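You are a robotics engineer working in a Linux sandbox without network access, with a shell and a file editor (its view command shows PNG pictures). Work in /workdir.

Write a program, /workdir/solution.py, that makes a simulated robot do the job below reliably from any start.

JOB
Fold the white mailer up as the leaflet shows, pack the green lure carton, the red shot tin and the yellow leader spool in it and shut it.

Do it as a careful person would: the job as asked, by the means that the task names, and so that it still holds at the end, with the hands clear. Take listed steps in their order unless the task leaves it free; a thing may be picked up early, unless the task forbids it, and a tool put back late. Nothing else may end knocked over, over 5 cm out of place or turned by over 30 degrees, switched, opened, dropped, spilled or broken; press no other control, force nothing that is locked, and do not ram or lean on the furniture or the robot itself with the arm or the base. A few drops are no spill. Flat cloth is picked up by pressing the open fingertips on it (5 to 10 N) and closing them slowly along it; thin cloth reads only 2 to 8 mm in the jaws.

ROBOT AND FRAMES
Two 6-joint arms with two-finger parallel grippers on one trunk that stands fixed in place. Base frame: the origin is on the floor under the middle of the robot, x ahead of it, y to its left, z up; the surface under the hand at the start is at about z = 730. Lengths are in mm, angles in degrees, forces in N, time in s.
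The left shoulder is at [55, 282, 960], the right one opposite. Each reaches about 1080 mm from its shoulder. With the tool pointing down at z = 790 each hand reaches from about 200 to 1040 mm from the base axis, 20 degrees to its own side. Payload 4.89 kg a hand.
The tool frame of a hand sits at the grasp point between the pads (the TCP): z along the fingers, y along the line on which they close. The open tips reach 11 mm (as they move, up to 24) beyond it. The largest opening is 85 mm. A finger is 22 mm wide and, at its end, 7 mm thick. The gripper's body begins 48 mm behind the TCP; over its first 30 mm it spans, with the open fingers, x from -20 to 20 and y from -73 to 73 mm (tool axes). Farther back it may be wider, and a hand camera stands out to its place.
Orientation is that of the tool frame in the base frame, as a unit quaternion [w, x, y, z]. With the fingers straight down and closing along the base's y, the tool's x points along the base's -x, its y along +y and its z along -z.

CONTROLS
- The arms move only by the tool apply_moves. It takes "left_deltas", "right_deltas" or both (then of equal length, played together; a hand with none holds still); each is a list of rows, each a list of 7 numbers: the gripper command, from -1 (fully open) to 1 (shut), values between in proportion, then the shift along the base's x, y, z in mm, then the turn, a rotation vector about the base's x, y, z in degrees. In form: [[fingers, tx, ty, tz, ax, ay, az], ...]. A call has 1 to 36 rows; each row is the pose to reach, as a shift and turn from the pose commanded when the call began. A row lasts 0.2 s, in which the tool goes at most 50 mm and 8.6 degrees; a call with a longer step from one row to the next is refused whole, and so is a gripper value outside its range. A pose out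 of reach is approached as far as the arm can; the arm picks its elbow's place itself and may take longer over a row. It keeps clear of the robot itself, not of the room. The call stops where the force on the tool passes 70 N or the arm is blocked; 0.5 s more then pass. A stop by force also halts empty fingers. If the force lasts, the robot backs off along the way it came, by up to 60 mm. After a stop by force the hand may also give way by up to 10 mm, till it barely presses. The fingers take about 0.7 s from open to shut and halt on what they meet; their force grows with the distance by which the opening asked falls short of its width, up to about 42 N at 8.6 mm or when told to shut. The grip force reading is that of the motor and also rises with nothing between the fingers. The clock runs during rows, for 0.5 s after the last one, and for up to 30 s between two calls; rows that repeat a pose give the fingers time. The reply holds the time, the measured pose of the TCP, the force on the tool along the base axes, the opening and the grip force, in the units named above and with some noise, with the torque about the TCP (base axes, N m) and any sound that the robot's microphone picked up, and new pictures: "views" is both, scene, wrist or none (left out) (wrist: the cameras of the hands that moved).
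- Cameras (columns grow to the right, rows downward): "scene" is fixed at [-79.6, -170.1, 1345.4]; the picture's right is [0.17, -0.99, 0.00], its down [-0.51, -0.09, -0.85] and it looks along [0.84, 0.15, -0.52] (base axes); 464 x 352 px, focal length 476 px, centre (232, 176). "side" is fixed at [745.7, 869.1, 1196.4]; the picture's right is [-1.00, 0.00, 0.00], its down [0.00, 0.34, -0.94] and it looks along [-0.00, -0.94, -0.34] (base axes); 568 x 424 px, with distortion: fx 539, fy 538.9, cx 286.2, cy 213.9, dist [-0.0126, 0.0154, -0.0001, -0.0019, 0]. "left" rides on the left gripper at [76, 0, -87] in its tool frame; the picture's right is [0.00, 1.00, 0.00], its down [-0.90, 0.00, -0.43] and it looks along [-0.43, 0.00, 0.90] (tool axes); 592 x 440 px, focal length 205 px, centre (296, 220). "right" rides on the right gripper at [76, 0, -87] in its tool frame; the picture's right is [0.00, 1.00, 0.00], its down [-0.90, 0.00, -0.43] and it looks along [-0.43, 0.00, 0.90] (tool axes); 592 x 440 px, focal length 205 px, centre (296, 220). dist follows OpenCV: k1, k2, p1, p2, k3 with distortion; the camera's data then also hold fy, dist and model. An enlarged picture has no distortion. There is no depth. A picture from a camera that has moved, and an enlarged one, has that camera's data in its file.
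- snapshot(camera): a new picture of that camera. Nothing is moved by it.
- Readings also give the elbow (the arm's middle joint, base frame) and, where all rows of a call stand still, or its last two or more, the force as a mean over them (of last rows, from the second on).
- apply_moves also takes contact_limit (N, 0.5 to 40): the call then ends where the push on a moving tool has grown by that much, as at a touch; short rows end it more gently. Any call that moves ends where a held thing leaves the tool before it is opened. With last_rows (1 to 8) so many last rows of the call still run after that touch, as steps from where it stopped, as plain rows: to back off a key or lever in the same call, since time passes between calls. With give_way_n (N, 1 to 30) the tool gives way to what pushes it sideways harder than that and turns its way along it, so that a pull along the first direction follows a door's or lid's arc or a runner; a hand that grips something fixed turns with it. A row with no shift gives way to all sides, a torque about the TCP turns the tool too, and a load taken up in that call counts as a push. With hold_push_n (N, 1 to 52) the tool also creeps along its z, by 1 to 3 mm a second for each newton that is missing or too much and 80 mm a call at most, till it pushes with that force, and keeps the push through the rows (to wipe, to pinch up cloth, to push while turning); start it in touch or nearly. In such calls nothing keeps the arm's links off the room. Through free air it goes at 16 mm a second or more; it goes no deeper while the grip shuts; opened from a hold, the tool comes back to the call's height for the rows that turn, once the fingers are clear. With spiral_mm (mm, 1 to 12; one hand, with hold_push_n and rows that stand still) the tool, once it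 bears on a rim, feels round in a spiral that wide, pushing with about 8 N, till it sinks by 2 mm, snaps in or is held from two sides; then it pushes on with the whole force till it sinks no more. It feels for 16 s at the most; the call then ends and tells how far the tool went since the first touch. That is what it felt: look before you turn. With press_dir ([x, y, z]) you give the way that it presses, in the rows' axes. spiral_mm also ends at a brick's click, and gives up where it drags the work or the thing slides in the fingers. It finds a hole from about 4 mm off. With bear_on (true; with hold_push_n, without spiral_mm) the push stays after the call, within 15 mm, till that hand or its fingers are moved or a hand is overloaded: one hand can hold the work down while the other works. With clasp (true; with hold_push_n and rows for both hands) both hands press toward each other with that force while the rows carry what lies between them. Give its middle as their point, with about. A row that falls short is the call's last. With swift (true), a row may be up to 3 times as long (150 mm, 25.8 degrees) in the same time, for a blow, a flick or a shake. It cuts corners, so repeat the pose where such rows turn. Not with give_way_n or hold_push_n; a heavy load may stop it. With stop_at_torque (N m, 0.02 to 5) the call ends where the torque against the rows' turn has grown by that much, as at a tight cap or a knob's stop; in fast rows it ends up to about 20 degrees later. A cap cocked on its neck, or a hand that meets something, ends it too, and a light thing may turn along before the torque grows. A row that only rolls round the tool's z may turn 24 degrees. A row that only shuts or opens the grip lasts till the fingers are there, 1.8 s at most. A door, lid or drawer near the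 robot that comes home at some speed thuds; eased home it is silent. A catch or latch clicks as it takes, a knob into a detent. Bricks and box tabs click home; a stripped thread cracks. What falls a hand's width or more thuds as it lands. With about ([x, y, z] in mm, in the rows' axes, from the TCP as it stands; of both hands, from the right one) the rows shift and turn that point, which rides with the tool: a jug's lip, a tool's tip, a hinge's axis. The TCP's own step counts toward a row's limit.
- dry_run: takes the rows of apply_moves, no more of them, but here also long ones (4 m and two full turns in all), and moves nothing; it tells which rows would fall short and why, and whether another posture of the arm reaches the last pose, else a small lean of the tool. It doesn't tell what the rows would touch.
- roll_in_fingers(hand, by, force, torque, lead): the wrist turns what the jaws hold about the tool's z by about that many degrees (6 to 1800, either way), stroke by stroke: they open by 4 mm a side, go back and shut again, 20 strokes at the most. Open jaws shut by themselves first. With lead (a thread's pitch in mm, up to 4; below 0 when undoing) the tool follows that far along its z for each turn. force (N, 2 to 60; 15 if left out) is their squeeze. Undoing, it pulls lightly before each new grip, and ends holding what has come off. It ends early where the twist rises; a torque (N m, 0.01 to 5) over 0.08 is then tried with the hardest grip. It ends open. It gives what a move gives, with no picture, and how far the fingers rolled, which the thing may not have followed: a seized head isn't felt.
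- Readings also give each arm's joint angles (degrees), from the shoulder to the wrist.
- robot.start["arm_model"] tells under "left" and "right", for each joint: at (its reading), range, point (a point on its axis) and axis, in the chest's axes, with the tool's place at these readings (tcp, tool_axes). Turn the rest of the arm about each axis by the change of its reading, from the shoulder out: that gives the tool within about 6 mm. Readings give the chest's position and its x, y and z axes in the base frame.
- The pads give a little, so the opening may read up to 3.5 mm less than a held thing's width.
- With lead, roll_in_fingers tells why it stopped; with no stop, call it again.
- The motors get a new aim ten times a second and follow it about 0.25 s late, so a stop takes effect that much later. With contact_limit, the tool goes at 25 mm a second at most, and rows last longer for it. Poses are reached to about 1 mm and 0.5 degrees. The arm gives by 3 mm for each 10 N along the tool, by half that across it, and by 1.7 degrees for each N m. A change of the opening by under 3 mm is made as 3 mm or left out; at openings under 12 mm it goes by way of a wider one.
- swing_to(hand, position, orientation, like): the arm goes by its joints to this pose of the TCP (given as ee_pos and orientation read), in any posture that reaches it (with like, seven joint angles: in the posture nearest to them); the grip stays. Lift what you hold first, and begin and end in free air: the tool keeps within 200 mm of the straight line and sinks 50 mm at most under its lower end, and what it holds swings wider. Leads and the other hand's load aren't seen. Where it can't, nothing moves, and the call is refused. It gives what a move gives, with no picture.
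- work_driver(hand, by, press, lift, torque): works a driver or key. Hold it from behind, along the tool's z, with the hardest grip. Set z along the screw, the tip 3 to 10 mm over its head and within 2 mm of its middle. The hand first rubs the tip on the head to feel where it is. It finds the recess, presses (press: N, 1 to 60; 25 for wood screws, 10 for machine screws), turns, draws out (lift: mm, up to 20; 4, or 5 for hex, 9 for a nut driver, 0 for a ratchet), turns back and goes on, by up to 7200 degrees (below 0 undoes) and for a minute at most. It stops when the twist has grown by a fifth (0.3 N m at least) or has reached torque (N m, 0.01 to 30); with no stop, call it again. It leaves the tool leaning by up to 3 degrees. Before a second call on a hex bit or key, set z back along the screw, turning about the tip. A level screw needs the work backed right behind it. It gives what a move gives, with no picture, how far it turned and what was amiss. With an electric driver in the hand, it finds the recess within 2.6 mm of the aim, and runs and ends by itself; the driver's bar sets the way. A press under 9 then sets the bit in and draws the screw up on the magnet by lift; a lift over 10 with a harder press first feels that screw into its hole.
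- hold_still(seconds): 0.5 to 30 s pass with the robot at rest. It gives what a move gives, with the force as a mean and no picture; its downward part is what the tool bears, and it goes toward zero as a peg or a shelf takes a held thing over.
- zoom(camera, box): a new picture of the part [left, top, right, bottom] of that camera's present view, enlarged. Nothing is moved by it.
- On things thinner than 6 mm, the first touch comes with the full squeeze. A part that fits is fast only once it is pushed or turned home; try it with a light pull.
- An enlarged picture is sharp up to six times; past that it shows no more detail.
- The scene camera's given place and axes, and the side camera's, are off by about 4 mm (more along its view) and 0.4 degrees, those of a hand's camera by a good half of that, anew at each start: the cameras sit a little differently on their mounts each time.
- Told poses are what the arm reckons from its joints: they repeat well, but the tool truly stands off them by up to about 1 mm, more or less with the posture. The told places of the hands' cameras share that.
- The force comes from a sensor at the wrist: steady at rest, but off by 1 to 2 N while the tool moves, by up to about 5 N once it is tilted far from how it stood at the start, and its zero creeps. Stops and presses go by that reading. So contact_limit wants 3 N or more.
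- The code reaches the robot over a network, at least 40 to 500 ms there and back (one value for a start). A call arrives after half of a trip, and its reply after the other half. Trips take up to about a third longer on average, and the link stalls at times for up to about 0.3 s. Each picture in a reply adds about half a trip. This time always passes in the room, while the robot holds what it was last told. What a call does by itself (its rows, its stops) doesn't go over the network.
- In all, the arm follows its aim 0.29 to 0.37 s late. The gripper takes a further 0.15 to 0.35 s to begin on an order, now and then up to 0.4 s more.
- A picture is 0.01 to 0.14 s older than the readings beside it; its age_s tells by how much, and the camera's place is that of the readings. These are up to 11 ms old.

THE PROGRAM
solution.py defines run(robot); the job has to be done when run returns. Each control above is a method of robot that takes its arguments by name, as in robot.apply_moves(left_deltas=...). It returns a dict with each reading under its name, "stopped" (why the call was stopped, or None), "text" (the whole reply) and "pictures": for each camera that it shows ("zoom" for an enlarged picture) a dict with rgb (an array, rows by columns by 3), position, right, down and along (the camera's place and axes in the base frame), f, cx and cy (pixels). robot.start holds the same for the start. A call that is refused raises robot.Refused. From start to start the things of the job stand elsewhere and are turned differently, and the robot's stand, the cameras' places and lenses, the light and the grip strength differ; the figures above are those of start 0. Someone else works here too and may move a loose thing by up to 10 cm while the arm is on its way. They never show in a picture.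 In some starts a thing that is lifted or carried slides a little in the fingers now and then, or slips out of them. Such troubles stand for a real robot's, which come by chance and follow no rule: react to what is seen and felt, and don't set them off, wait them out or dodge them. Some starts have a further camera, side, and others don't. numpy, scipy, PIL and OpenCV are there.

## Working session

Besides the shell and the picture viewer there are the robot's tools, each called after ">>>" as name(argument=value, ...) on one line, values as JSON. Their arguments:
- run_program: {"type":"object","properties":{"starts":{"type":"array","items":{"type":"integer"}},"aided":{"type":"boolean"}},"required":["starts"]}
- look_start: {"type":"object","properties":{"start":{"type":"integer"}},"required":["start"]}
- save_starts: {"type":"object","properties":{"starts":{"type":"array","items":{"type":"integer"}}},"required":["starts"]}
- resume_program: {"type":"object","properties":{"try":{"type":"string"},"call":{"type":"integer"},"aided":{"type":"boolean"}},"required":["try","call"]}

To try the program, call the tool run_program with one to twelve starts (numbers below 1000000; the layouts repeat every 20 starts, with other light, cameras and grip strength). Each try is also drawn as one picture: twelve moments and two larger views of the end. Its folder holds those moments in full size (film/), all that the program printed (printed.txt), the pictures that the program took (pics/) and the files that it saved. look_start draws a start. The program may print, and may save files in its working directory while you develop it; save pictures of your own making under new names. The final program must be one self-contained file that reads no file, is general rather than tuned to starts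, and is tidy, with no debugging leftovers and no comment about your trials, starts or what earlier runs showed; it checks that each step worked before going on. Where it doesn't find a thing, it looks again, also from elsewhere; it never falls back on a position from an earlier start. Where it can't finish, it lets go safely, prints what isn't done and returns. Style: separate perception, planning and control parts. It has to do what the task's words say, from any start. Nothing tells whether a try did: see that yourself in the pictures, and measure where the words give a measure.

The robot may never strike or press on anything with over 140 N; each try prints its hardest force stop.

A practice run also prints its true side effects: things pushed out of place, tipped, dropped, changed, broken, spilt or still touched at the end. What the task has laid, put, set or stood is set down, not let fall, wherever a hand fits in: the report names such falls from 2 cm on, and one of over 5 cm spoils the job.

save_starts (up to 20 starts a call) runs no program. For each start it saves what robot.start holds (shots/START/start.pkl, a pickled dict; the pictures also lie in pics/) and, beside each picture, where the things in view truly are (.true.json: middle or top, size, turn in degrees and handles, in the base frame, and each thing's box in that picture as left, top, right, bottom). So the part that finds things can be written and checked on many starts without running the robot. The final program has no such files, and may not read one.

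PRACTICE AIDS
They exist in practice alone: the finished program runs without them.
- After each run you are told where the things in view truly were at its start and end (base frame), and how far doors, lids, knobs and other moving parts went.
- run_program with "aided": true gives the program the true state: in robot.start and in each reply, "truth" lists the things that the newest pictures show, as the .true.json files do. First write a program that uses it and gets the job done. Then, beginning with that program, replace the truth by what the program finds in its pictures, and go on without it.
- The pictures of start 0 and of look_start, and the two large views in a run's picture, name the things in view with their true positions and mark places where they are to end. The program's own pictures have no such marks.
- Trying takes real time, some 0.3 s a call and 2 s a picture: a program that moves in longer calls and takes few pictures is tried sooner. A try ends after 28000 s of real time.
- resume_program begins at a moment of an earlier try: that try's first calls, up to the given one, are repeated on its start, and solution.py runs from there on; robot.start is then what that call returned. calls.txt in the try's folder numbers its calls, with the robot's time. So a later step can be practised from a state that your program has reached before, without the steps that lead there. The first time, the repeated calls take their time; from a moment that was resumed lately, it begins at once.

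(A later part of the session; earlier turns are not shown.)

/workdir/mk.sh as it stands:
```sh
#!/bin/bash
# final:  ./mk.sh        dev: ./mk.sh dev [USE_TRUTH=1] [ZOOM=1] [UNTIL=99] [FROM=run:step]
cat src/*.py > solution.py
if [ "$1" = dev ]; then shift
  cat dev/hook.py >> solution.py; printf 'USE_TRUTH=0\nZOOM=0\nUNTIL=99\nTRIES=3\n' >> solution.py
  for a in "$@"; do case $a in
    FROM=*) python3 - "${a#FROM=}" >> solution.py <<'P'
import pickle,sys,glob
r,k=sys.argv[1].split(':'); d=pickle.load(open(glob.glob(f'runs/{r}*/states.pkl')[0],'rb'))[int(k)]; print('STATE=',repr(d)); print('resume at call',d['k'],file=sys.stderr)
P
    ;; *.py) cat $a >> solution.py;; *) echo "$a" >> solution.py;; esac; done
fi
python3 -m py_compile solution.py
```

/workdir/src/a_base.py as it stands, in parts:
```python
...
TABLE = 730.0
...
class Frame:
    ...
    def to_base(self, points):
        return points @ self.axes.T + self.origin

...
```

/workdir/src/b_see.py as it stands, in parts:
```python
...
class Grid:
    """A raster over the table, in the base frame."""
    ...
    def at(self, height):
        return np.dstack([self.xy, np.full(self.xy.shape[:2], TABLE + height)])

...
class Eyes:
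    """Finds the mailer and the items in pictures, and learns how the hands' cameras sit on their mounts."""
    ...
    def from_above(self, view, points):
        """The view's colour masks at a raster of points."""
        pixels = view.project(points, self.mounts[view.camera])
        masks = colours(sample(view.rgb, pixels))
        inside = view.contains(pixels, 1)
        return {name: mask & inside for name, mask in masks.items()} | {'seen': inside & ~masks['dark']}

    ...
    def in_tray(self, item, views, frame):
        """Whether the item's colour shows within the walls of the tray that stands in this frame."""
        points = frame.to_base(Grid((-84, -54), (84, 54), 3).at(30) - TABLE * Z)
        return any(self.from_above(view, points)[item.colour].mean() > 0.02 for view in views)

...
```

```bash
cd /workdir; cat src/f_job.py
```

```text
# ======================================================================================================================
# Control: the job, step by step. Each step checks its result, and can be begun again if that is not right.
# ======================================================================================================================

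def joined(*legs):
    return [way for leg in legs for way in leg]


def require(condition, trouble):
    if not condition:
        raise Failure(trouble)


class Job:
    def __init__(self, robot):
        self.arms, self.eyes, self.planner = Arms(robot), Eyes(), Planner(robot.start)
        self.first_views = [View(camera, picture) for camera, picture in robot.start['pictures'].items()]
        self.mailer, self.stack, self.load = None, 2 * MID, None

    def steps(self):
        return [('finding the mailer', self.survey),
                ('raising the front wall', self.raise_front),
                ('creasing the back wall', self.swing_floor),
                ('raising the back wall', self.raise_back),
                ('folding the right ears', lambda: self.fold_ears(RIGHT)),
                ('locking the right wall', lambda: self.lock_side(RIGHT)),
                ('changing hands', self.change_hands),
                ('folding the left ears', lambda: self.fold_ears(LEFT)),
                ('locking the left wall', lambda: self.lock_side(LEFT)),
                ('setting the tray ready', self.set_ready),
                *((f'packing the {item.name}', lambda item=item: self.pack(item)) for item in ITEMS),
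                ('folding the left wing', lambda: self.fold_wing(LEFT)),
                ('folding the right wing', lambda: self.fold_wing(RIGHT)),
                ('folding the tuck flap', self.fold_tuck),
                ('shutting the lid', self.shut_lid)]

    # ---- Moving, looking, holding

    def move(self, paths, step=40, **options):
        return self.arms.move(self.mailer.frame, paths, step, **options)

    def rest_at(self, poses):
        """Takes hands to poses in free air, or as near as they easily reach, and lets them settle."""
        frame = self.mailer.frame
        self.move({side: [self.planner.within_reach(side, way, frame)] * 2 for side, way in poses.items()}, 45)

    def aim(self, side):
        return self.arms.aim(side, self.mailer.frame)

    def angle(self, crease):
        return self.mailer.angles.get(crease, 0)

    def inspect(self, *creases):
        """Brings the mailer's frame and the named creases up to date. Gives how far it was from where it should be."""
        old, views = self.mailer.frame, self.arms.look('left', 'right')
        self.mailer = self.eyes.track(self.mailer, views, creases)
        return old.distance(self.mailer.frame)

    def overlook(self, *creases):
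        """Inspects the mailer from above with the hands that are free, following it if it has been moved."""
        for _ in range(3):
            self.rest_at({side: OVER[side] for side in NAME if not self.arms.pinching(side)})
            if self.inspect(*creases) < 15:
                return
        raise Failure('the mailer is not to be made out')

    def let_go(self, side):
        free = self.aim(side).opened(min(self.arms.width(side) + 22, 85))
        self.move({side: [free] * 3 + [free.drawn_back(65)]})

    def hold(self, side):
        """Makes sure that a hand holds the mailer: the left by the front wall, the right by the right wall."""
        if not self.arms.pinching(side):
            self.overlook('front', 'back', 'lid')
            self.move({side: front_grasp(self.angle('front')) if side == LEFT else side_grasp(RIGHT)})
            require(self.arms.pinching(side), 'the fingers did not catch the wall')
            self.mailer.angles['front'] = 90

    def slide_for(self, side, paths, *states):
        """The hand that holds the mailer slides it to where the next paths have reach and room."""
        shift = self.planner.best_stand(self.mailer, paths, (self.mailer.angles, *states))
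        if shift.any():
            frame = self.mailer.frame
            escort = [self.planner.within_reach(-side, way, frame) for way in slide(OVER[-side], *shift)]
            self.move({side: slide(self.aim(side), *shift), -side: escort})
            self.mailer.frame = frame.moved(*shift)
            require(self.arms.pinching(side), 'the mailer slipped from the fingers')
            self.inspect()

    def withdraw(self, keep_hold):
        """Puts down what is carried and lifts the hands clear; one that holds the mailer may keep its hold."""
        frame = self.mailer.frame if self.mailer else Frame(0, 0, 0)
        for side in NAME:
            self.arms.take_stock(side)
            if side == LEFT and self.load:
                self.set_down()
            if not (keep_hold and self.arms.pinching(side)):
                free = self.arms.aim(side, frame).opened(min(self.arms.width(side) + 20, 85))
                clear = free.drawn_back(40)
                rise = max(min(120, 200 - clear.tip[2]), 0)
                self.arms.move(frame, {side: [free] * 3 + [clear, clear.moved(0, 0, rise)]}, 20)
                self.arms.take_stock(side)

    # ---- The flat blank

    def spot_blank(self, views):
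        """Updates the flat blank's frame from the views. Gives how far it was from the old one, inf if it is unseen."""
        old, close = self.mailer, [view for view in views if view.camera in NAME.values()]
        found = old and self.eyes.fit(old, close, reaches=(10, 5, 2.5))
        if not found or self.eyes.agreement(found, close) < 0.75:
            found = self.eyes.fit(Mailer(self.eyes.find_blank(views)), close, reaches=(14, 8, 4, 2.5))
        if self.eyes.agreement(found, close) < 0.55:
            return np.inf
        self.mailer = found
        return old.frame.distance(found.frame) if old else 0

    def survey(self):
        """Finds the blank, looks at it from two sides to learn the cameras' mounts, and maps the table."""
        self.mailer = None
        self.spot_blank(self.first_views)
        for x, z in ((450, 330), (620, 380)):
            if self.mailer is None:
                self.arms.move(Frame(0, 0, 0), {side: [at(x, -170 * side, z, LEFTWARD, width=85)] * 2 for side in NAME})
                self.spot_blank(self.arms.look('left', 'right', 'scene'))
        for _ in range(4 if self.mailer else 0):
            views, shifts = [], []
            for poses in SURVEY:
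                self.rest_at(poses)
                views += self.arms.look('left', 'right')
                shifts.append(self.spot_blank(views[-2:]))
            if shifts[0] < np.inf and shifts[1] < 12:
                self.mailer = self.eyes.fit(self.mailer, views, calibrate=True)
                views += [view for view in self.first_views if view.camera != 'side']
                self.planner.table = Table(self.eyes, views, self.mailer.frame)
                return self.note_items(views)
        raise Failure('the blank is not to be seen')

    def note_items(self, views):
        found = {item: self.eyes.find_item(item, views, self.planner.table) for item in ITEMS}
        self.planner.items |= {item: frame for item, frame in found.items() if frame}

    def pin_blank(self):
        """Presses the blank's floor to the table where the left hand can work on it, and measures it there."""
        lift = front_lift()
        paths = {LEFT: joined(*lift, [floor_swing(FRONT_GRIP, 98, 12)]), RIGHT: [PRESS_FLOOR, PRESS_BACK]}
        for _ in range(6):
            self.rest_at({LEFT: lift[0][0], RIGHT: PRESS_FLOOR.moved(0, 0, 80)})
            if self.spot_blank(self.arms.look('left', 'right')) > 15:
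                self.rest_at(SURVEY[0])
                self.spot_blank(self.arms.look('left', 'right', 'scene'))
                continue
            if self.planner.cost([self.mailer.frame], paths, [{}])[0] > 45:
                shift = self.planner.best_stand(self.mailer, paths, [{}], may_turn=False)
                if np.linalg.norm(shift) > 12:
                    self.drag_blank(*shift[:2])
                    continue
            self.move({RIGHT: [PRESS_FLOOR]}, 30)
            self.arms.press(RIGHT, 38)
            if self.spot_blank(self.arms.look('left')) < 15:
                return
            self.arms.lift_off(RIGHT, self.mailer.frame)
        raise Failure('the blank could not be pinned down')

    def drag_blank(self, dx, dy):
        self.rest_at({LEFT: OVER[LEFT].moved(-60, -40, 0), RIGHT: DRAG.moved(0, 0, 70)})
        self.move({RIGHT: [DRAG]}, 30)
        self.arms.press(RIGHT, 12)
        self.move({RIGHT: [self.aim(RIGHT).moved(dx, dy, 0)]}, 10, hold_push_n=12, press_dir=[0, 0, -1])
        self.arms.take_stock(RIGHT)
        self.arms.lift_off(RIGHT, self.mailer.frame)
        self.mailer.frame = self.mailer.frame.moved(dx, dy)

    # ---- Front and back wall

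    def raise_front(self):
        if 'front' in self.mailer.angles:
            self.overlook('front')
            if self.angle('front') > 28:
                return self.hold(LEFT)
        self.pin_blank()
        self.mailer.angles['front'] = 0
        for leg, step in zip(front_lift(), (30, 4, 12, 16)):
            self.move({LEFT: leg}, step)
        self.arms.lift_off(RIGHT, self.mailer.frame)
        require(self.arms.pinching(LEFT), 'the fingers did not catch the front wall')
        self.mailer.angles['front'] = 90

    def swing_floor(self):
        """With the back wall pressed to the table, the floor is swung up, so that the back wall keeps a set."""
        self.hold(LEFT)
        if self.angle('back') > 28:
            return

        def swing(lean, *angles):
            return [floor_swing(grip, angle, lean) for angle in angles]

        frame, grip = self.mailer.frame, self.aim(LEFT)
        lean = min((-10, -4, 2, 8, 14, 20),
                   key=lambda lean: 0.1 * lean + self.planner.hand_cost(LEFT, swing(lean, 30, 60, 98), frame.to_base))
        self.move({RIGHT: [PRESS_BACK.moved(0, 0, 20), PRESS_BACK]}, 30)
        self.arms.press(RIGHT, 30)
        self.move({LEFT: swing(lean, *np.linspace(0, 98, 11)[1:], *[98] * 6, 85, 72, 58, 45)}, 30)
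        self.arms.lift_off(RIGHT, frame)
        self.move({RIGHT: [at(185, 110, 90, RIGHTWARD, 10), at(195, 100, 190, RIGHTWARD)]}, 45)
        self.move({LEFT: swing(lean, 34, 22, 11, 0)}, 25)
        self.mailer.angles['back'] = 39
        self.overlook('back', 'lid')
        require(self.angle('back') > 28, 'the back wall took no set')

    def raise_back(self):
        """The back wall is folded far over, while the left hand's knuckle bends the lid backward, out of the way."""
        self.hold(LEFT)
        raised = {'back': 86, 'lid': -37, part('back ear', LEFT): -35, part('back ear', RIGHT): -35}
        approach, lift, over, release = back_fold(self.angle('back'))
        if self.angle('lid') < -10:
            approach, lift = release[:1:-1], []
        grip = self.aim(LEFT)
        self.slide_for(LEFT, {LEFT: [leaned(grip, 25), grip], RIGHT: joined(approach, lift, over, release)}, raised)
        grip = self.aim(LEFT)
        self.move({LEFT: [leaned(grip, 25)], RIGHT: approach}, 45)
        self.move({RIGHT: lift + over[:1]}, 22)
        self.move({RIGHT: over[1:]}, 15)
        self.move({LEFT: [leaned(grip, -3)] * 4}, turn=5)
        self.deepen_back_fold()
        self.move({LEFT: [leaned(grip, -3)] * 4 + [grip]}, turn=5)
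        self.move({RIGHT: release}, 30)
        self.mailer.angles |= raised
        self.overlook(*raised)
        require(self.angle('back') > 79, 'the back wall does not stay upright')

    def deepen_back_fold(self):
        """Pushes on until the fingertips, which give way to the crease, have truly gone far enough round."""
        asked = BACK_OVERFOLD
        for _ in range(6):
            _, y, z = self.arms.measured(RIGHT).out_of_base(self.mailer.frame).tip
            missing = 157 - np.degrees(np.arctan2(z - MID, y - HY))
            if missing < 1 or np.linalg.norm(self.arms.force(RIGHT)) > 50:
                return
            asked += min(missing + 1, 5)
            self.move({RIGHT: [on_back(56, asked, 4, 34)] * 4})

    # ---- Ears and side walls

    def fold_ears(self, side):
        self.hold(-side)
        legs = side_raise(side, self.aim(-side))
        working = joined(back_ear(side), front_ear(side), *(leg[0] for leg in legs), *side_roll(side, 80))
        self.slide_for(-side, {side: working, -side: joined(*(leg[1] for leg in legs))})
        self.move({side: back_ear(side)[:3]})
        self.move({side: back_ear(side)[3:] + front_ear(side)}, 23)
        ears = {part('back ear', side): 92, part('front ear', side): 90}
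        self.mailer.angles |= ears
        self.inspect('back', 'lid', *ears)
        require(min(map(self.angle, ears)) > 80, 'an ear does not stay folded')

    def lock_side(self, side):
        self.hold(-side)
        for (working, holding), step in zip(side_raise(side, self.aim(-side)), (40, 16, 17)):
            self.move({side: working, -side: holding}, step)
        self.arms.heard = ''
        for leg in (*side_roll(side, self.aim(side).tip[2]), side_seat(side, 29)):
            self.move({side: leg}, 12)
        for offset in (0, 2, -2):
            if self.arms.heard.count('click') < 2:
                seat = [way.moved(offset, 0, 0) for way in side_seat(side, 40)]
                self.move({side: [holding_side(side).moved(0, 0, -8).opened(15)] * 4 + [seat[0].opened(15)] + seat}, 12)
        self.move({side: side_flatten(side)}, 25)
        require('click' in self.arms.heard, 'the tabs did not click home')
        self.mailer.angles |= {part(kind, side): 90 for kind in ('outer', 'top', 'inner')} | {'back': 88}

    def change_hands(self):
        self.hold(RIGHT)
        if self.arms.pinching(LEFT):
            self.let_go(LEFT)
        self.overlook('lid')
        self.note_items(self.arms.look('left'))

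    # ---- Packing

    def set_ready(self):
        """Slides the tray to where the lid can be worked on, and lets go of it."""
        self.hold(RIGHT)
        self.overlook('lid')
        self.note_items(self.arms.look('left'))
        self.slide_for(RIGHT, {
            RIGHT: joined(tuck_grasp(RIGHT, 128, 60), [holding_tuck(RIGHT, 78)], *wing_fold(RIGHT, 78), BACKSTOP),
            LEFT: joined(*wing_fold(LEFT, 85), tuck_grasp(LEFT, 78, 40), *tuck_fold(), *lid_shut(80, 56))})
        self.let_go(RIGHT)
        self.overlook('lid')

    def look_for(self, item):
        """Looks at an item from close above, and for it from elsewhere if it is not there. Gives its frame."""
        table = self.planner.table
        spots = [self.planner.items.get(item)] + [table.frame.moved(x, table.low[1] + 130) for x in (-300, -480, -120)]
        for spot in filter(None, spots):
            for _ in range(3):
                x, y, _ = self.mailer.frame.from_base(spot.origin)
                self.rest_at({LEFT: at(x, y + 10, 110, FORWARD, 0, -12, 85)})
                found = self.eyes.find_item(item, self.arms.look('left'), table)
                if found and np.linalg.norm(found.origin - spot.origin) < 45:
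                    return found
                spot = found or self.eyes.find_item(item, self.arms.look('right', 'scene'), table)
                if not spot:
                    break
        raise Failure('it is not to be seen')

    def take(self, item):
        """Takes an item off the table. Gives the pose in which it is to be let go."""
        for _ in range(4):
            planned = self.look_for(item)
            self.planner.items.pop(item, None)
            grasp, turn = self.planner.best_grasp(item, planned, self.mailer, self.stack)
            self.planner.items[item] = planned
            grip = grasp.way.in_base(planned).out_of_base(self.mailer.frame)
            self.move({LEFT: [grip.moved(0, 0, 70)] + [grip.moved(0, 0, 35)] * 2}, 45)
            place = self.eyes.find_item(item, self.arms.look('left'), self.planner.table)
            if place and np.linalg.norm(place.origin - planned.origin) < 15:
                turned = 0 if item.is_round else wrap(place.yaw - planned.yaw, 180)
                grip = grasp.way.in_base(Frame(place.x, place.y, planned.yaw + turned)).out_of_base(self.mailer.frame)
                if not self.move({LEFT: [grip.moved(0, 0, 22), grip]}, 5, contact_limit=6):
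                    self.move({LEFT: [grip.opened(grasp.span - 9)] * 4})
                    if abs(self.arms.width(LEFT) - grasp.span + 1.5) < 4.5:
                        self.load = item
                        return in_mailer(grasp, turn, self.stack)
                    self.move({LEFT: [grip] * 3})
            self.move({LEFT: [grip.moved(0, 0, 90)]})
        raise Failure('it could not be grasped')

    def carry(self, path, step):
        """Moves with the item that is held, and makes sure that it still is."""
        width = self.arms.width(LEFT)
        if self.move({LEFT: path}, step, carrying=True) or self.arms.width(LEFT) < width - 5:
            self.load = None
            raise Failure('it slipped from the fingers')

    def set_down(self):
        """Lowers the held item until it touches, and opens the jaws."""
        held, self.load = self.aim(LEFT), None
        self.move({LEFT: [held.moved(0, 0, -held.tip[2] - 4)]}, 3, carrying=True, contact_limit=4)
        self.move({LEFT: [self.aim(LEFT).opened(held.width + 15)] * 3})

    def pack(self, item):
        if not self.eyes.in_tray(item, self.arms.look('right'), self.mailer.frame):
            put = self.take(item)
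            start, over = self.aim(LEFT), put.moved(0, 0, CARRY_HIGH - self.stack)
            route = [start.moved(0, 0, CARRY_LOW), over.moved(-175, -10, CARRY_LOW - CARRY_HIGH), over.moved(-170, -10, 0)]
            self.carry(route if start.tip[0] < -190 else [start.moved(0, 0, CARRY_HIGH)], 35)
            for _ in range(3):
                self.carry([over] * 2, 35)
                if self.inspect() < 8:
                    break
            self.carry([over, put.moved(0, 0, 9)], 20)
            self.set_down()
            self.move({LEFT: [self.aim(LEFT).moved(0, 0, 105 - self.stack)] * 2}, 25)
            require(self.eyes.in_tray(item, self.arms.look('left', 'right'), self.mailer.frame), 'it is not in the tray')
        self.stack += item.height
        self.planner.items.pop(item, None)

    # ---- The lid

    def hold_lid(self, side, lid):
        """Makes sure that this hand, and not the other, holds the lid at an angle, by the tuck flap."""
        if self.arms.pinching(-side) and not self.arms.pinching(side):
            grasp = tuck_grasp(side, lid, 40)
            self.move({-side: [holding_tuck(-side, lid, 0, 3)], side: [TOWARD_TUCK.on(side), grasp[0]]})
            self.move({side: grasp})
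        elif not self.arms.pinching(side):
            self.overlook('lid')
            self.move({side: [TOWARD_LID.on(side)] + tuck_grasp(side, 90 - self.angle('lid'), 60)[:2]})
            require(self.inspect('lid') < 15, 'the mailer has been moved')
            now = 90 - self.angle('lid')
            self.move({side: tuck_grasp(side, now, 60)})
            require(self.arms.pinching(side), 'the fingers did not catch the tuck flap')
            self.move({side: [holding_tuck(side, angle, 0, 3) for angle in np.linspace(now, lid, 6)[1:]]}, 25)
        require(self.arms.pinching(side), 'the fingers did not catch the tuck flap')
        self.mailer.angles['lid'] = 90 - lid
        if self.arms.pinching(-side):
            free = self.aim(-side).opened(40)
            self.move({side: [holding_tuck(side, lid, 0, 3)], -side: [free] * 3 + tuck_grasp(-side, lid, 40)[:1]})

    def fold_wing(self, side):
        lid, wing = 85 if side == LEFT else 78, part('wing', side)
        self.hold_lid(-side, lid)
        for leg, step in zip(wing_fold(side, lid), (40, 25, 30)):
            self.move({side: leg}, step)
        self.mailer.angles[wing] = 94
        self.rest_at({side: BESIDE_LID.on(side)})
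        self.inspect(wing)
        require(self.angle(wing) > 82, 'the wing does not stay folded')

    def fold_tuck(self):
        """The right hand stands behind the mailer as a backstop, while the left twists the tuck flap in."""
        self.hold_lid(LEFT, 78)
        self.move({RIGHT: BACKSTOP})
        for leg, step in zip(tuck_fold(), (20, 25)):
            self.move({LEFT: leg}, step)
        self.mailer.frame = self.mailer.frame.moved(0, BACKSTOP_PLAY)
        self.mailer.angles |= {'lid': 6, 'tuck': 56}

    def shut_lid(self):
        if self.aim(RIGHT).tip[2] > 80:
            self.overlook('lid')
            if self.angle('lid') > 85:
                return
            self.move({RIGHT: BACKSTOP[:-1] + [BACKSTOP[-1].moved(0, -BACKSTOP_PLAY, 0)]})
        self.rest_at({LEFT: BEFORE_LID})
        self.inspect('lid')
        approach, steer, press = lid_shut(min(90 - self.angle('lid'), 80), self.angle('tuck'))
        self.move({LEFT: approach})
        self.move({LEFT: steer}, 12)
        self.move({LEFT: press}, 10)
        self.move({LEFT: [press[-1].moved(0, 0, 60)], RIGHT: BACKSTOP[-2:-1]})
        self.move({RIGHT: [BACKSTOP[1].moved(30, 0, 40)]})
        self.mailer.angles |= {'lid': 90, 'tuck': 90}
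        self.overlook('lid')
        if self.angle('lid') < 85:
            self.mailer.angles['tuck'] = 48
            raise Failure('the lid does not stay shut')


def run(robot):
    job = Job(robot)
    steps, troubles = job.steps(), (Failure, robot.Refused)
    for index, (name, step) in enumerate(steps):
        for tries_left in (3, 2, 1, 0):
            try:
                step()
                break
            except troubles as trouble:
                print(f'Trouble while {name}: {trouble}.')
            with suppress(*troubles):
                job.withdraw(keep_hold=tries_left > 0)
        else:
            print(f'Not done: {", ".join(name for name, _ in steps[index:])}.')
            return
    print('The mailer is folded, packed and shut.')
```

```bash
cd /workdir; python3 - <<'E'
import re
p='src/b_see.py'; s=open(p).read()
s=s.replace("[item.colour].mean() > 0.02 for view in views)","[item.colour].mean() > 0.07 for view in views)")
open(p,'w').write(s)
p='dev/hook.py'; s=open(p).read()
s=s.replace("def run(robot):\n","""_in_tray=Eyes.in_tray
def in_tray_spy(self,item,views,frame):
    pts=frame.to_base(Grid((-84,-54),(84,54),3).at(30)-TABLE*Z)
    open('tray.txt','a').write(item.name+' '+' '.join(f'{v.camera} {self.from_above(v,pts)[item.colour].mean():.3f}' for v in views)+'\\n')
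    return _in_tray(self,item,views,frame)
Eyes.in_tray=in_tray_spy
def run(robot):
""")
open(p,'w').write(s)
E
./mk.sh dev TRIES=2
```

```text
(no output)
```

>>> run_program(starts=[0,6,11,18], aided=true)

```text
start 0: the program ran to its end; ended at 104 s after 54 calls; force stops 1, the hardest at 77 N; side effects: order box front is still touched; picture: runs/047_start0/film.png
truly, at the start (base frame, mm): white mailer middle [574.0, -135.0, 731.0], turned -149.0 degrees; green lure carton middle [860.0, 20.0, 738.0], turned -148.0 degrees; white mailer inside top [576.0, -138.0, 733.0], turned -149.0 degrees; red shot tin middle [820.0, 127.0, 738.0], turned 2.0 degrees; yellow leader spool middle [946.0, 145.0, 738.0], turned 161.0 degrees; white mailer right lid wing middle [573.0, -339.0, 731.0], turned to 0.0 degrees (shut 90.0, open 0.0); white mailer lid middle [663.0, -285.0, 731.0], turned to -0.0 degrees (shut 90.0, open 0.0); white mailer right back ear middle [519.0, -268.0, 731.0], turned to 0.0 degrees (shut 90.0, open 0.0); white mailer tuck flap middle [706.0, -356.0, 731.0], turned to -0.0 degrees (shut 90.0, open 0.0); white mailer back wall middle [619.0, -211.0, 731.0], turned to -0.0 degrees (shut 90.0, open 0.0); white mailer right outer wall middle [466.0, -199.0, 731.0], turned to -0.0 degrees (shut 90.0, open 0.0); white mailer right wall top middle [436.0, -217.0, 731.0], turned to 0.0 degrees (shut 90.0, open 0.0); white mailer left lid wing middle [754.0, -231.0, 731.0], turned to 0.0 degrees (shut 90.0, open 0.0); white mailer right inner wall middle [407.0, -235.0, 731.0], turned to 0.0 degrees (shut 90.0, open 0.0); white mailer left back ear middle [717.0, -150.0, 731.0], turned to 0.0 degrees (shut 90.0, open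 0.0); white mailer left front ear middle [628.0, -2.0, 731.0], turned to -0.0 degrees (shut 90.0, open 0.0)
truly, at the end (base frame, mm): white mailer middle [595.0, -117.0, 733.0], turned -147.0 degrees; green lure carton middle [860.0, 20.0, 738.0], turned -148.0 degrees; white mailer inside top [597.0, -120.0, 734.0], turned -147.0 degrees; red shot tin middle [820.0, 127.0, 738.0], turned 2.0 degrees; yellow leader spool middle [946.0, 145.0, 738.0], turned 161.0 degrees; white mailer front wall middle [564.0, -70.0, 765.0], turned to 89.8 degrees (shut 90.0, open 0.0); white mailer left front ear middle [661.0, -8.0, 764.0], turned to -0.0 degrees (shut 90.0, open 0.0); white mailer back wall middle [626.0, -166.0, 763.0], turned to 87.6 degrees (shut 90.0, open 0.0); white mailer right front ear middle [467.0, -131.0, 763.0], turned to 0.0 degrees (shut 90.0, open 0.0); white mailer left outer wall middle [700.0, -49.0, 733.0], turned to 0.2 degrees (shut 90.0, open 0.0); white mailer right inner wall middle [431.0, -221.0, 733.0], turned to -0.0 degrees (shut 90.0, open 0.0); white mailer right wall top middle [460.0, -203.0, 733.0], turned to 1.2 degrees (shut 90.0, open 0.0); white mailer right outer wall middle [489.0, -184.0, 732.0], turned to 0.4 degrees (shut 90.0, open 0.0); white mailer right back ear middle [533.0, -232.0, 761.0], turned to -13.6 degrees (shut 90.0, open 0.0); white mailer left wall top middle [729.0, -31.0, 733.0], turned to 0.0 degrees (shut 90.0, open 0.0); white mailer left back ear middle [727.0, -117.0, 762.0], turned to -32.1 degrees (shut 90.0, open 0.0)
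truly, parts that move: white mailer right lid wing turns from 90 (shut) to 0 (open) degrees: 0 at the start, -35.9 to 0.9 on the way, -14.9 at the end; white mailer lid turns from 90 (shut) to 0 (open) degrees: -0 at the start, -78.1 to 1.2 on the way, -41 at the end; white mailer right back ear turns from 90 (shut) to 0 (open) degrees: 0 at the start, -76.2 to 0.9 on the way, -13.6 at the end; white mailer tuck flap turns from 90 (shut) to 0 (open) degrees: -0 at the start, -0 to 1 on the way, 1 at the end; white mailer back wall turns from 90 (shut) to 0 (open) degrees: -0 at the start, -0 to 162.5 on the way, 87.6 at the end; white mailer right outer wall turns from 90 (shut) to 0 (open) degrees: -0 at the start, -0 to 0.5 on the way, 0.4 at the end; white mailer right wall top turns from 90 (shut) to 0 (open) degrees: 0 at the start, 0 to 1.2 on the way, 1.2 at the end; white mailer left lid wing turns from 90 (shut) to 0 (open) degrees: 0 at the start, 0 to 0 on the way, 0 at the end
   !41 stopped in row 12 (right hand): the force on the tool passed its limit at 77 N (the readings are from after the stop); the commanded pose is now the measured one
FAILED folding the right ears 41 Failure('an arm could not follow its path') ['<lambda>:1172', 'fold_ears:1397', 'move:1644', 'move:1187', 'move:1130']
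   now [27.8  5.1 -1.6] RW-15 li-42 ba135 fr91 [3.2, 0.0]
   look51 reckon[25.8  4.8 -1.1] | vision[-0.2  1.5  0.1] ba88(88) li-41(nan) RBE-13(-14) RFE-0(0) a0.83
FAILED folding the right ears 51 Failure('an ear does not stay folded') ['<lambda>:1172', 'fold_ears:1401', 'require:1158']
   now [-0.2  1.5  0.1] RBE-14 ba88 LBE-32 fr90 [2.7, 0.0]
0@0 1@6 2@17 3@26 4@39

start 6: the program ran to its end; ended at 330 s after 152 calls; force stops 0; side effects: none; picture: runs/047_start6/film.png
truly, at the start (base frame, mm): white mailer middle [536.0, -49.0, 731.0], turned -147.0 degrees; green lure carton middle [803.0, 215.0, 738.0], turned -46.0 degrees; white mailer inside top [538.0, -52.0, 733.0], turned -147.0 degrees; red shot tin middle [685.0, 237.0, 738.0], turned -153.0 degrees; yellow leader spool middle [613.0, 178.0, 738.0], turned 153.0 degrees; white mailer lid middle [631.0, -195.0, 731.0], turned to -0.0 degrees (shut 90.0, open 0.0); white mailer right lid wing middle [543.0, -253.0, 731.0], turned to 0.0 degrees (shut 90.0, open 0.0); white mailer back wall middle [584.0, -123.0, 731.0], turned to -0.0 degrees (shut 90.0, open 0.0); white mailer right back ear middle [487.0, -184.0, 731.0], turned to 0.0 degrees (shut 90.0, open 0.0); white mailer tuck flap middle [677.0, -265.0, 731.0], turned to -0.0 degrees (shut 90.0, open 0.0); white mailer left lid wing middle [720.0, -138.0, 731.0], turned to 0.0 degrees (shut 90.0, open 0.0); white mailer right outer wall middle [431.0, -117.0, 731.0], turned to -0.0 degrees (shut 90.0, open 0.0); white mailer left back ear middle [680.0, -59.0, 731.0], turned to 0.0 degrees (shut 90.0, open 0.0); white mailer right wall top middle [402.0, -136.0, 731.0], turned to 0.0 degrees (shut 90.0, open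 0.0); white mailer right inner wall middle [374.0, -155.0, 731.0], turned to 0.0 degrees (shut 90.0, open 0.0); white mailer left outer wall middle [641.0, 19.0, 731.0], turned to -0.0 degrees (shut 90.0, open 0.0)
truly, at the end (base frame, mm): white mailer middle [470.0, -41.0, 731.0], turned -148.0 degrees; green lure carton middle [471.0, -41.0, 741.0], turned -148.0 degrees; white mailer inside top [472.0, -45.0, 733.0], turned -148.0 degrees; red shot tin middle [685.0, 237.0, 738.0], turned -153.0 degrees; yellow leader spool middle [613.0, 178.0, 738.0], turned 153.0 degrees; white mailer lid middle [521.0, -122.0, 834.0], turned to -43.2 degrees (shut 90.0, open 0.0); white mailer left wall top middle [546.0, 7.0, 794.0], turned to 91.7 degrees (shut 90.0, open 0.0); white mailer back wall middle [500.0, -89.0, 763.0], turned to 89.1 degrees (shut 90.0, open 0.0); white mailer right wall top middle [393.0, -89.0, 795.0], turned to 90.0 degrees (shut 90.0, open 0.0); white mailer front wall middle [439.0, 7.0, 763.0], turned to 89.8 degrees (shut 90.0, open 0.0); white mailer left inner wall middle [543.0, 5.0, 763.0], turned to 87.7 degrees (shut 90.0, open 0.0); white mailer right inner wall middle [396.0, -87.0, 764.0], turned to 89.3 degrees (shut 90.0, open 0.0); white mailer left outer wall middle [549.0, 9.0, 763.0], turned to 89.6 degrees (shut 90.0, open 0.0); white mailer left back ear middle [563.0, -20.0, 762.0], turned to 89.5 degrees (shut 90.0, open 0.0); white mailer left front ear middle [529.0, 33.0, 762.0], turned to 89.5 degrees (shut 90.0, open 0.0); white mailer right outer wall middle [390.0, -91.0, 763.0], turned to 89.6 degrees (shut 90.0, open 0.0)
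truly, parts that move: white mailer lid turns from 90 (shut) to 0 (open) degrees: -0 at the start, -76.5 to 1.1 on the way, -43.2 at the end; white mailer right lid wing turns from 90 (shut) to 0 (open) degrees: 0 at the start, -6.3 to 0.9 on the way, -5.8 at the end; white mailer back wall turns from 90 (shut) to 0 (open) degrees: -0 at the start, -0.1 to 161.3 on the way, 89.1 at the end; white mailer right back ear turns from 90 (shut) to 0 (open) degrees: 0 at the start, -72.1 to 92.1 on the way, 89.5 at the end; white mailer tuck flap turns from 90 (shut) to 0 (open) degrees: -0 at the start, -0 to 1 on the way, 0.6 at the end; white mailer left lid wing turns from 90 (shut) to 0 (open) degrees: 0 at the start, -76.9 to 0 on the way, -37.7 at the end; white mailer right outer wall turns from 90 (shut) to 0 (open) degrees: -0 at the start, -0 to 90.4 on the way, 89.6 at the end; white mailer left back ear turns from 90 (shut) to 0 (open) degrees: 0 at the start, -72.1 to 92.4 on the way, 89.5 at the end
FAILED packing the green lure carton 107 Failure('it is not in the tray') ['<lambda>:1178', 'pack:1502', 'require:1158']
   now [ 0.9  0.3 -0.4] li-43 RW-6 ba89 RBE90 RO90 RT90 RI89 LO90 LT92 LI88 fr90 [42.0, 85.2]
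FAILED packing the green lure carton 149 Failure('it is not to be seen') ['<lambda>:1178', 'pack:1491', 'take:1457', 'look_for:1452']
   now [ 0.9  0.3 -0.4] li-43 ba89 RO90 LBE90 RT90 RI89 LO90 LT92 LI88 LFE90 fr90 [85.2, 85.2]
0@0 1@6 2@17 3@26 4@41 5@47 6@56 7@65 8@74 9@82 10@90

start 11: the program ran to its end; ended at 268 s after 134 calls; force stops 0; side effects: none; picture: runs/047_start11/film.png
truly, at the start (base frame, mm): white mailer middle [607.0, -209.0, 731.0], turned -155.0 degrees; green lure carton middle [774.0, 14.0, 738.0], turned -100.0 degrees; white mailer inside top [609.0, -212.0, 733.0], turned -155.0 degrees; red shot tin middle [856.0, 138.0, 738.0], turned 104.0 degrees; yellow leader spool middle [942.0, 86.0, 738.0], turned 101.0 degrees; white mailer right back ear middle [540.0, -336.0, 731.0], turned to 0.0 degrees (shut 90.0, open 0.0); white mailer right lid wing middle [586.0, -412.0, 731.0], turned to 0.0 degrees (shut 90.0, open 0.0); white mailer right outer wall middle [494.0, -262.0, 731.0], turned to -0.0 degrees (shut 90.0, open 0.0); white mailer right wall top middle [463.0, -277.0, 731.0], turned to 0.0 degrees (shut 90.0, open 0.0); white mailer back wall middle [645.0, -289.0, 731.0], turned to -0.0 degrees (shut 90.0, open 0.0); white mailer right inner wall middle [432.0, -291.0, 731.0], turned to 0.0 degrees (shut 90.0, open 0.0); white mailer lid middle [682.0, -367.0, 731.0], turned to -0.0 degrees (shut 90.0, open 0.0); white mailer right front ear middle [466.0, -179.0, 731.0], turned to -0.0 degrees (shut 90.0, open 0.0); white mailer tuck flap middle [717.0, -442.0, 731.0], turned to -0.0 degrees (shut 90.0, open 0.0); white mailer front wall middle [570.0, -129.0, 731.0], turned to 0.0 degrees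 (shut 90.0, open 0.0); white mailer left back ear middle [748.0, -238.0, 731.0], turned to 0.0 degrees (shut 90.0, open 0.0)
truly, at the end (base frame, mm): white mailer middle [572.0, -173.0, 731.0], turned -135.0 degrees; green lure carton middle [571.0, -172.0, 741.0], turned -134.0 degrees; white mailer inside top [575.0, -176.0, 733.0], turned -135.0 degrees; red shot tin middle [856.0, 138.0, 738.0], turned 104.0 degrees; yellow leader spool middle [942.0, 86.0, 738.0], turned 101.0 degrees; white mailer lid middle [637.0, -237.0, 838.0], turned to -37.4 degrees (shut 90.0, open 0.0); white mailer right wall top middle [508.0, -237.0, 795.0], turned to 87.8 degrees (shut 90.0, open 0.0); white mailer back wall middle [612.0, -213.0, 763.0], turned to 89.1 degrees (shut 90.0, open 0.0); white mailer left wall top middle [636.0, -109.0, 795.0], turned to 88.1 degrees (shut 90.0, open 0.0); white mailer front wall middle [532.0, -133.0, 763.0], turned to 89.3 degrees (shut 90.0, open 0.0); white mailer right inner wall middle [511.0, -234.0, 764.0], turned to 91.5 degrees (shut 90.0, open 0.0); white mailer left inner wall middle [633.0, -112.0, 764.0], turned to 91.2 degrees (shut 90.0, open 0.0); white mailer right outer wall middle [506.0, -239.0, 763.0], turned to 89.6 degrees (shut 90.0, open 0.0); white mailer right back ear middle [531.0, -259.0, 762.0], turned to 89.5 degrees (shut 90.0, open 0.0); white mailer right front ear middle [486.0, -214.0, 762.0], turned to 89.5 degrees (shut 90.0, open 0.0); white mailer left outer wall middle [638.0, -107.0, 763.0], turned to 89.6 degrees (shut 90.0, open 0.0)
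truly, parts that move: white mailer right back ear turns from 90 (shut) to 0 (open) degrees: 0 at the start, -72.8 to 90.9 on the way, 89.5 at the end; white mailer right lid wing turns from 90 (shut) to 0 (open) degrees: 0 at the start, -6.3 to 0.8 on the way, -6 at the end; white mailer right outer wall turns from 90 (shut) to 0 (open) degrees: -0 at the start, -0 to 90.4 on the way, 89.6 at the end; white mailer right wall top turns from 90 (shut) to 0 (open) degrees: 0 at the start, 0 to 94.5 on the way, 87.8 at the end; white mailer back wall turns from 90 (shut) to 0 (open) degrees: -0 at the start, -0.1 to 161.5 on the way, 89.1 at the end; white mailer right inner wall turns from 90 (shut) to 0 (open) degrees: 0 at the start, 0 to 102.5 on the way, 91.5 at the end; white mailer lid turns from 90 (shut) to 0 (open) degrees: -0 at the start, -76.5 to 17.7 on the way, -37.4 at the end; white mailer right front ear turns from 90 (shut) to 0 (open) degrees: -0 at the start, -0 to 90.2 on the way, 89.5 at the end
   look26 reckon[ 1.2 -0.6  0.1] | vision[ 2.4 -0.4 -0.1] ba31(31) li8(nan) a0.80
   look38 reckon[2.4 0.1 0. ] | vision[ 2.1 -0.1  0.1] ba83(83) li-30(-37) LBE-36(-35) RBE-36(nan) a0.88
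FAILED packing the green lure carton 107 Failure('it is not in the tray') ['<lambda>:1178', 'pack:1502', 'require:1158']
   now [ 0.1 -0.3  0.1] RW-6 RO90 RT88 ba89 RI92 li-37 fr89 LO90 LT88 LI91 LFE90 [42.0, 85.2]
FAILED packing the green lure carton 131 Failure('it is not to be seen') ['<lambda>:1178', 'pack:1491', 'take:1457', 'look_for:1452']
   now [ 0.1 -0.3  0.1] RBE90 RO90 RT88 ba89 RI92 li-37 RFE90 fr89 LO90 LT88 LI91 [85.2, 85.2]
0@0 1@6 2@17 3@26 4@38 5@44 6@53 7@62 8@71 9@79 10@90

start 18: the program ran to its end; ended at 176 s after 98 calls; force stops 1, the hardest at 70 N; side effects: order box front is still touched; picture: runs/047_start18/film.png
truly, at the start (base frame, mm): white mailer middle [362.0, 234.0, 731.0], turned -104.0 degrees; green lure carton middle [320.0, 570.0, 738.0], turned 169.0 degrees; white mailer inside top [366.0, 233.0, 733.0], turned -104.0 degrees; red shot tin middle [433.0, 619.0, 738.0], turned -45.0 degrees; yellow leader spool middle [316.0, 650.0, 738.0], turned 95.0 degrees; white mailer right lid wing middle [507.0, 90.0, 731.0], turned to 0.0 degrees (shut 90.0, open 0.0); white mailer tuck flap middle [612.0, 173.0, 731.0], turned to -0.0 degrees (shut 90.0, open 0.0); white mailer lid middle [532.0, 193.0, 731.0], turned to -0.0 degrees (shut 90.0, open 0.0); white mailer right back ear middle [419.0, 102.0, 731.0], turned to 0.0 degrees (shut 90.0, open 0.0); white mailer back wall middle [448.0, 213.0, 731.0], turned to -0.0 degrees (shut 90.0, open 0.0); white mailer right outer wall middle [332.0, 113.0, 731.0], turned to -0.0 degrees (shut 90.0, open 0.0); white mailer right wall top middle [324.0, 79.0, 731.0], turned to 0.0 degrees (shut 90.0, open 0.0); white mailer right inner wall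 middle [316.0, 46.0, 731.0], turned to 0.0 degrees (shut 90.0, open 0.0); white mailer left lid wing middle [557.0, 295.0, 731.0], turned to 0.0 degrees (shut 90.0, open 0.0); white mailer left back ear middle [474.0, 325.0, 731.0], turned to 0.0 degrees (shut 90.0, open 0.0); white mailer right front ear middle [251.0, 143.0, 731.0], turned to -0.0 degrees (shut 90.0, open 0.0)
truly, at the end (base frame, mm): white mailer middle [447.0, 122.0, 807.0], turned -118.0 degrees; green lure carton middle [320.0, 570.0, 738.0], turned 169.0 degrees; white mailer inside top [450.0, 120.0, 805.0], turned -118.0 degrees; red shot tin middle [433.0, 619.0, 738.0], turned -45.0 degrees; yellow leader spool middle [316.0, 650.0, 738.0], turned 95.0 degrees; white mailer front wall middle [419.0, 138.0, 885.0], turned to 35.3 degrees (shut 90.0, open 0.0); white mailer left front ear middle [473.0, 239.0, 883.0], turned to 0.1 degrees (shut 90.0, open 0.0); white mailer right inner wall middle [355.0, -49.0, 808.0], turned to -0.0 degrees (shut 90.0, open 0.0); white mailer right wall top middle [371.0, -19.0, 808.0], turned to 0.0 degrees (shut 90.0, open 0.0); white mailer right outer wall middle [388.0, 12.0, 808.0], turned to 0.0 degrees (shut 90.0, open 0.0); white mailer right front ear middle [398.0, 47.0, 884.0], turned to 89.9 degrees (shut 90.0, open 0.0); white mailer left outer wall middle [506.0, 232.0, 807.0], turned to 0.2 degrees (shut 90.0, open 0.0); white mailer left wall top middle [523.0, 263.0, 807.0], turned to 0.0 degrees (shut 90.0, open 0.0); white mailer back wall middle [501.0, 93.0, 773.0], turned to 76.6 degrees (shut 90.0, open 0.0); white mailer right back ear middle [450.0, 19.0, 796.0], turned to 91.1 degrees (shut 90.0, open 0.0); white mailer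 left inner wall middle [539.0, 293.0, 807.0], turned to -0.0 degrees (shut 90.0, open 0.0)
truly, parts that move: white mailer right lid wing turns from 90 (shut) to 0 (open) degrees: 0 at the start, 0 to 0.9 on the way, 0.4 at the end; white mailer tuck flap turns from 90 (shut) to 0 (open) degrees: -0 at the start, -0 to 1.1 on the way, 1 at the end; white mailer lid turns from 90 (shut) to 0 (open) degrees: -0 at the start, -76.3 to 14.3 on the way, -37.6 at the end; white mailer right back ear turns from 90 (shut) to 0 (open) degrees: 0 at the start, -70.3 to 91.2 on the way, 91.1 at the end; white mailer back wall turns from 90 (shut) to 0 (open) degrees: -0 at the start, -0.1 to 160.9 on the way, 76.6 at the end; white mailer right outer wall turns from 90 (shut) to 0 (open) degrees: -0 at the start, -0 to 0.5 on the way, 0 at the end; white mailer right wall top turns from 90 (shut) to 0 (open) degrees: 0 at the start, 0 to 0 on the way, 0 at the end; white mailer right inner wall turns from 90 (shut) to 0 (open) degrees: 0 at the start, 0 to 0 on the way, -0 at the end
   !37 stopped in row 13 (right hand): the force on the tool passed its limit at 70 N (the readings are from after the stop); the commanded pose is now the measured one
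FAILED raising the front wall 37 Failure('an arm could not follow its path') ['raise_front:1330', 'move:1644', 'move:1187', 'move:1130']
   now [ 1.  -6.5  0.2]  [60.5, 0.0]
   look45 reckon[-0.4 -8.7 -0.1] | vision[ 0.8 -0.7  0.1] fr1(1) a0.94
   look80 reckon[1.3 0.7 0.1] | vision[ 1.7  0.1 -0. ] ba83(83) li-29(-37) LBE-33(-34) RBE-36(nan) a0.83
   !90 right hand out of reach, approached as far as the arm can: row 9 (row 9: the arm would meet the robot's body; short by 14.0 mm and 0.0 degrees)
FAILED locking the right wall 90 Failure('an arm could not follow its path') ['<lambda>:1173', 'lock_side:1406', 'move:1644', 'move:1187', 'move:1130']
   now [  0.2 -10.2   0.1] RBE91 ba84 LBE-25 RFE90 fr62 [2.9, 0.0]
   !95 right hand out of reach, approached as far as the arm can: row 6 (row 6: the arm would meet the robot's body; short by 14.0 mm and 0.0 degrees)
FAILED locking the right wall 95 Failure('an arm could not follow its path') ['<lambda>:1173', 'lock_side:1406', 'move:1644', 'move:1187', 'move:1130']
   now [ -0.1 -10.9  -0.1] RBE91 ba77 RFE90 fr35 [2.9, 0.0]
0@0 1@6 2@56 3@65 4@80 5@89
```

```bash
cd /workdir; ls runs/047_start0 runs/047_start0/pics | head -80; sed -n '/--- 3/,$p' runs/047_start0/moves.txt | cut -c1-260; cat runs/047_start*/tray.txt
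```

```text
runs/047_start0:
calls.txt
film
film.png
look026.pkl
look039.pkl
look051.pkl
moves.txt
pics
printed.txt
solution.py
states.pkl

runs/047_start0/pics:
000_left.json
000_left.png
000_right.json
000_right.png
000_scene.json
000_scene.png
000_side.json
000_side.png
003_left.json
003_left.png
004_right.json
004_right.png
006_left.json
006_left.png
007_right.json
007_right.png
010_left.json
010_left.png
011_right.json
011_right.png
014_left.json
014_left.png
031_left.json
031_left.png
032_right.json
032_right.png
048_left.json
048_left.png
049_right.json
049_right.png
053_scene.json
053_scene.png
054_left.json
054_left.png
055_right.json
055_right.png
064_left.json
064_left.png
065_right.json
065_right.png
066_scene.json
066_scene.png
067_left.json
067_left.png
068_right.json
068_right.png
--- 3 raising the back wall
27 t49.1 l*[-29.6 -69.7  28. ] e[-0.2 -0.5  1. ] F[0.1 0.5 2.6] w2.7 | r*[ 34.4 273.1  98.8] e[-0.6 -0.1 -0.5] F[-0.3  0.5  0.9] w0.0
28 t53.6 l [-30.1 -70.4  28.2] e[-0.7 -1.2  1.2] F[-1.8 -2.5  2.8] w2.7 | r*[25.4 38.8 53.5] e[ 0.4  0.2 -0.4] F[0.2 4.4 1.1] w0.0
29 t55.4 l [-29.9 -71.1  28.4] e[-0.4 -1.9  1.4] F[-3.1 -4.7  2.1] w3.2 | r*[24.6 11.6 34.1] e[-0.4  7.9 13.3] F[ 5.  18.5 34.2] w0.0
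30 t57.9 l*[-30.6 -58.2  31.2] e[-1.2 -2.4  1.2] F[ -0.9 -14.2   3.3] w3.2 | r [23.9  9.2 29.8] e[-1.1  5.5  9. ] F[ 1.  15.7 22.4] w0.0
31 t59.4 l [-30.6 -58.1  31.2] e[-1.2 -2.4  1.2] F[ -1.6 -11.6   3.1] w3.2 | r*[23.8  8.8 29.3] e[-1.2  6.6 13.2] F[ 5.  16.9 34.4] w0.0
32 t60.8 l [-30.7 -58.2  31.2] e[-1.2 -2.4  1.2] F[ -2.1 -12.9   3. ] w3.2 | r*[23.7  7.8 27.6] e[-1.3  6.7 16.3] F[ 4.8 18.6 40.5] w0.0
33 t62.3 l [-30.7 -58.3  31.2] e[-1.3 -2.6  1.2] F[ -2.  -13.7   3. ] w3.2 | r*[23.7  6.3 24.8] e[-1.3  5.8 18.3] F[ 6.  15.8 44.7] w0.0
34 t63.8 l [-30.7 -58.5  31.2] e[-1.2 -2.7  1.2] F[ -2.4 -14.3   3.2] w3.2 | r*[23.5  4.6 20.2] e[-1.5  4.3 16.6] F[ 5.4 11.9 42.3] w0.0
35 t65.4 l*[-30.8 -59.3  31.2] e[-1.4 -2.   1.2] F[-4.5 -8.   2.2] w3.2 | r [23.5  4.2 18.2] e[-1.5  3.9 14.6] F[ 4.   9.6 39.1] w0.0
36 t69.0 l [-29.5 -57.2  31.1] e[-0.1  0.   1.1] F[ 0.3 -0.4  4.4] w2.7 | r*[164.6 109.7  35.5] e[-0.4 -0.3  0.5] F[-1.6  0.2  1.5] w0.0
37 t71.2 l [-29.4 -57.2  31.1] e[0.  0.  1.1] F[-0.8  0.   2.2] w2.7 | r*[180.   39.4 170.5] e[-0.  -0.6  0.5] F[0.  1.2 0.3] w84.8
   look39 reckon[0.7 0.8 0. ] | vision[0.1 0.3 0.1] ba84(85) li-38(-38) LBE-40(-37) RBE-38(nan) a0.84 || li-38 ba85 LBE-37 fr90
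--- 4 folding the right ears
40 t74.1 l [-34.2 -61.   31. ] e[-5.4 -4.2  1. ] F[-14.4 -11.3   3. ] w3.5 | r*[111.5 116.4  39.7] e[7.8 3.3 7.7] F[28.9 12.1 23.7] w0.0
   !41 stopped in row 12 (right hand): the force on the tool passed its limit at 77 N (the readings are from after the stop); the commanded pose is now the measured one
41 t77.1 l [-45.9 -62.6  31.5] e[-17.   -5.9   1.5] F[-1.6 -0.4 -0.3] w3.2 | r*[122.4  26.1  27.2] e[0. 0. 0.] F[ 3.5 -1.1  5.4] w0.0
46 t83.9 l [-44.3 -61.6  32.6] e[1.6 1.  1.1] F[0.4 0.  0.5] w2.7 | r*[103.5 112.8  32.2] e[-0.2 -0.4  0.2] F[ 1.1 -0.1  1.9] w0.0
49 t100.8 l [-44.4 -61.7  32.6] e[1.5 0.9 1.1] F[-0.2 -0.3  1. ] w2.7 | r*[149.5 -30.3 109.9] e[-0.5 -0.3 -0.1] F[-0.2  0.3  0.4] w0.0
   look51 reckon[25.8  4.8 -1.1] | vision[-0.2  1.5  0.1] ba88(88) li-41(nan) RBE-13(-14) RFE-0(0) a0.83 || RBE-14 ba88 LBE-32 fr90
green lure carton right 0.000
green lure carton left 0.047 right 0.040
green lure carton right 0.032
green lure carton right 0.000
green lure carton left 0.044 right 0.036
green lure carton right 0.035
```

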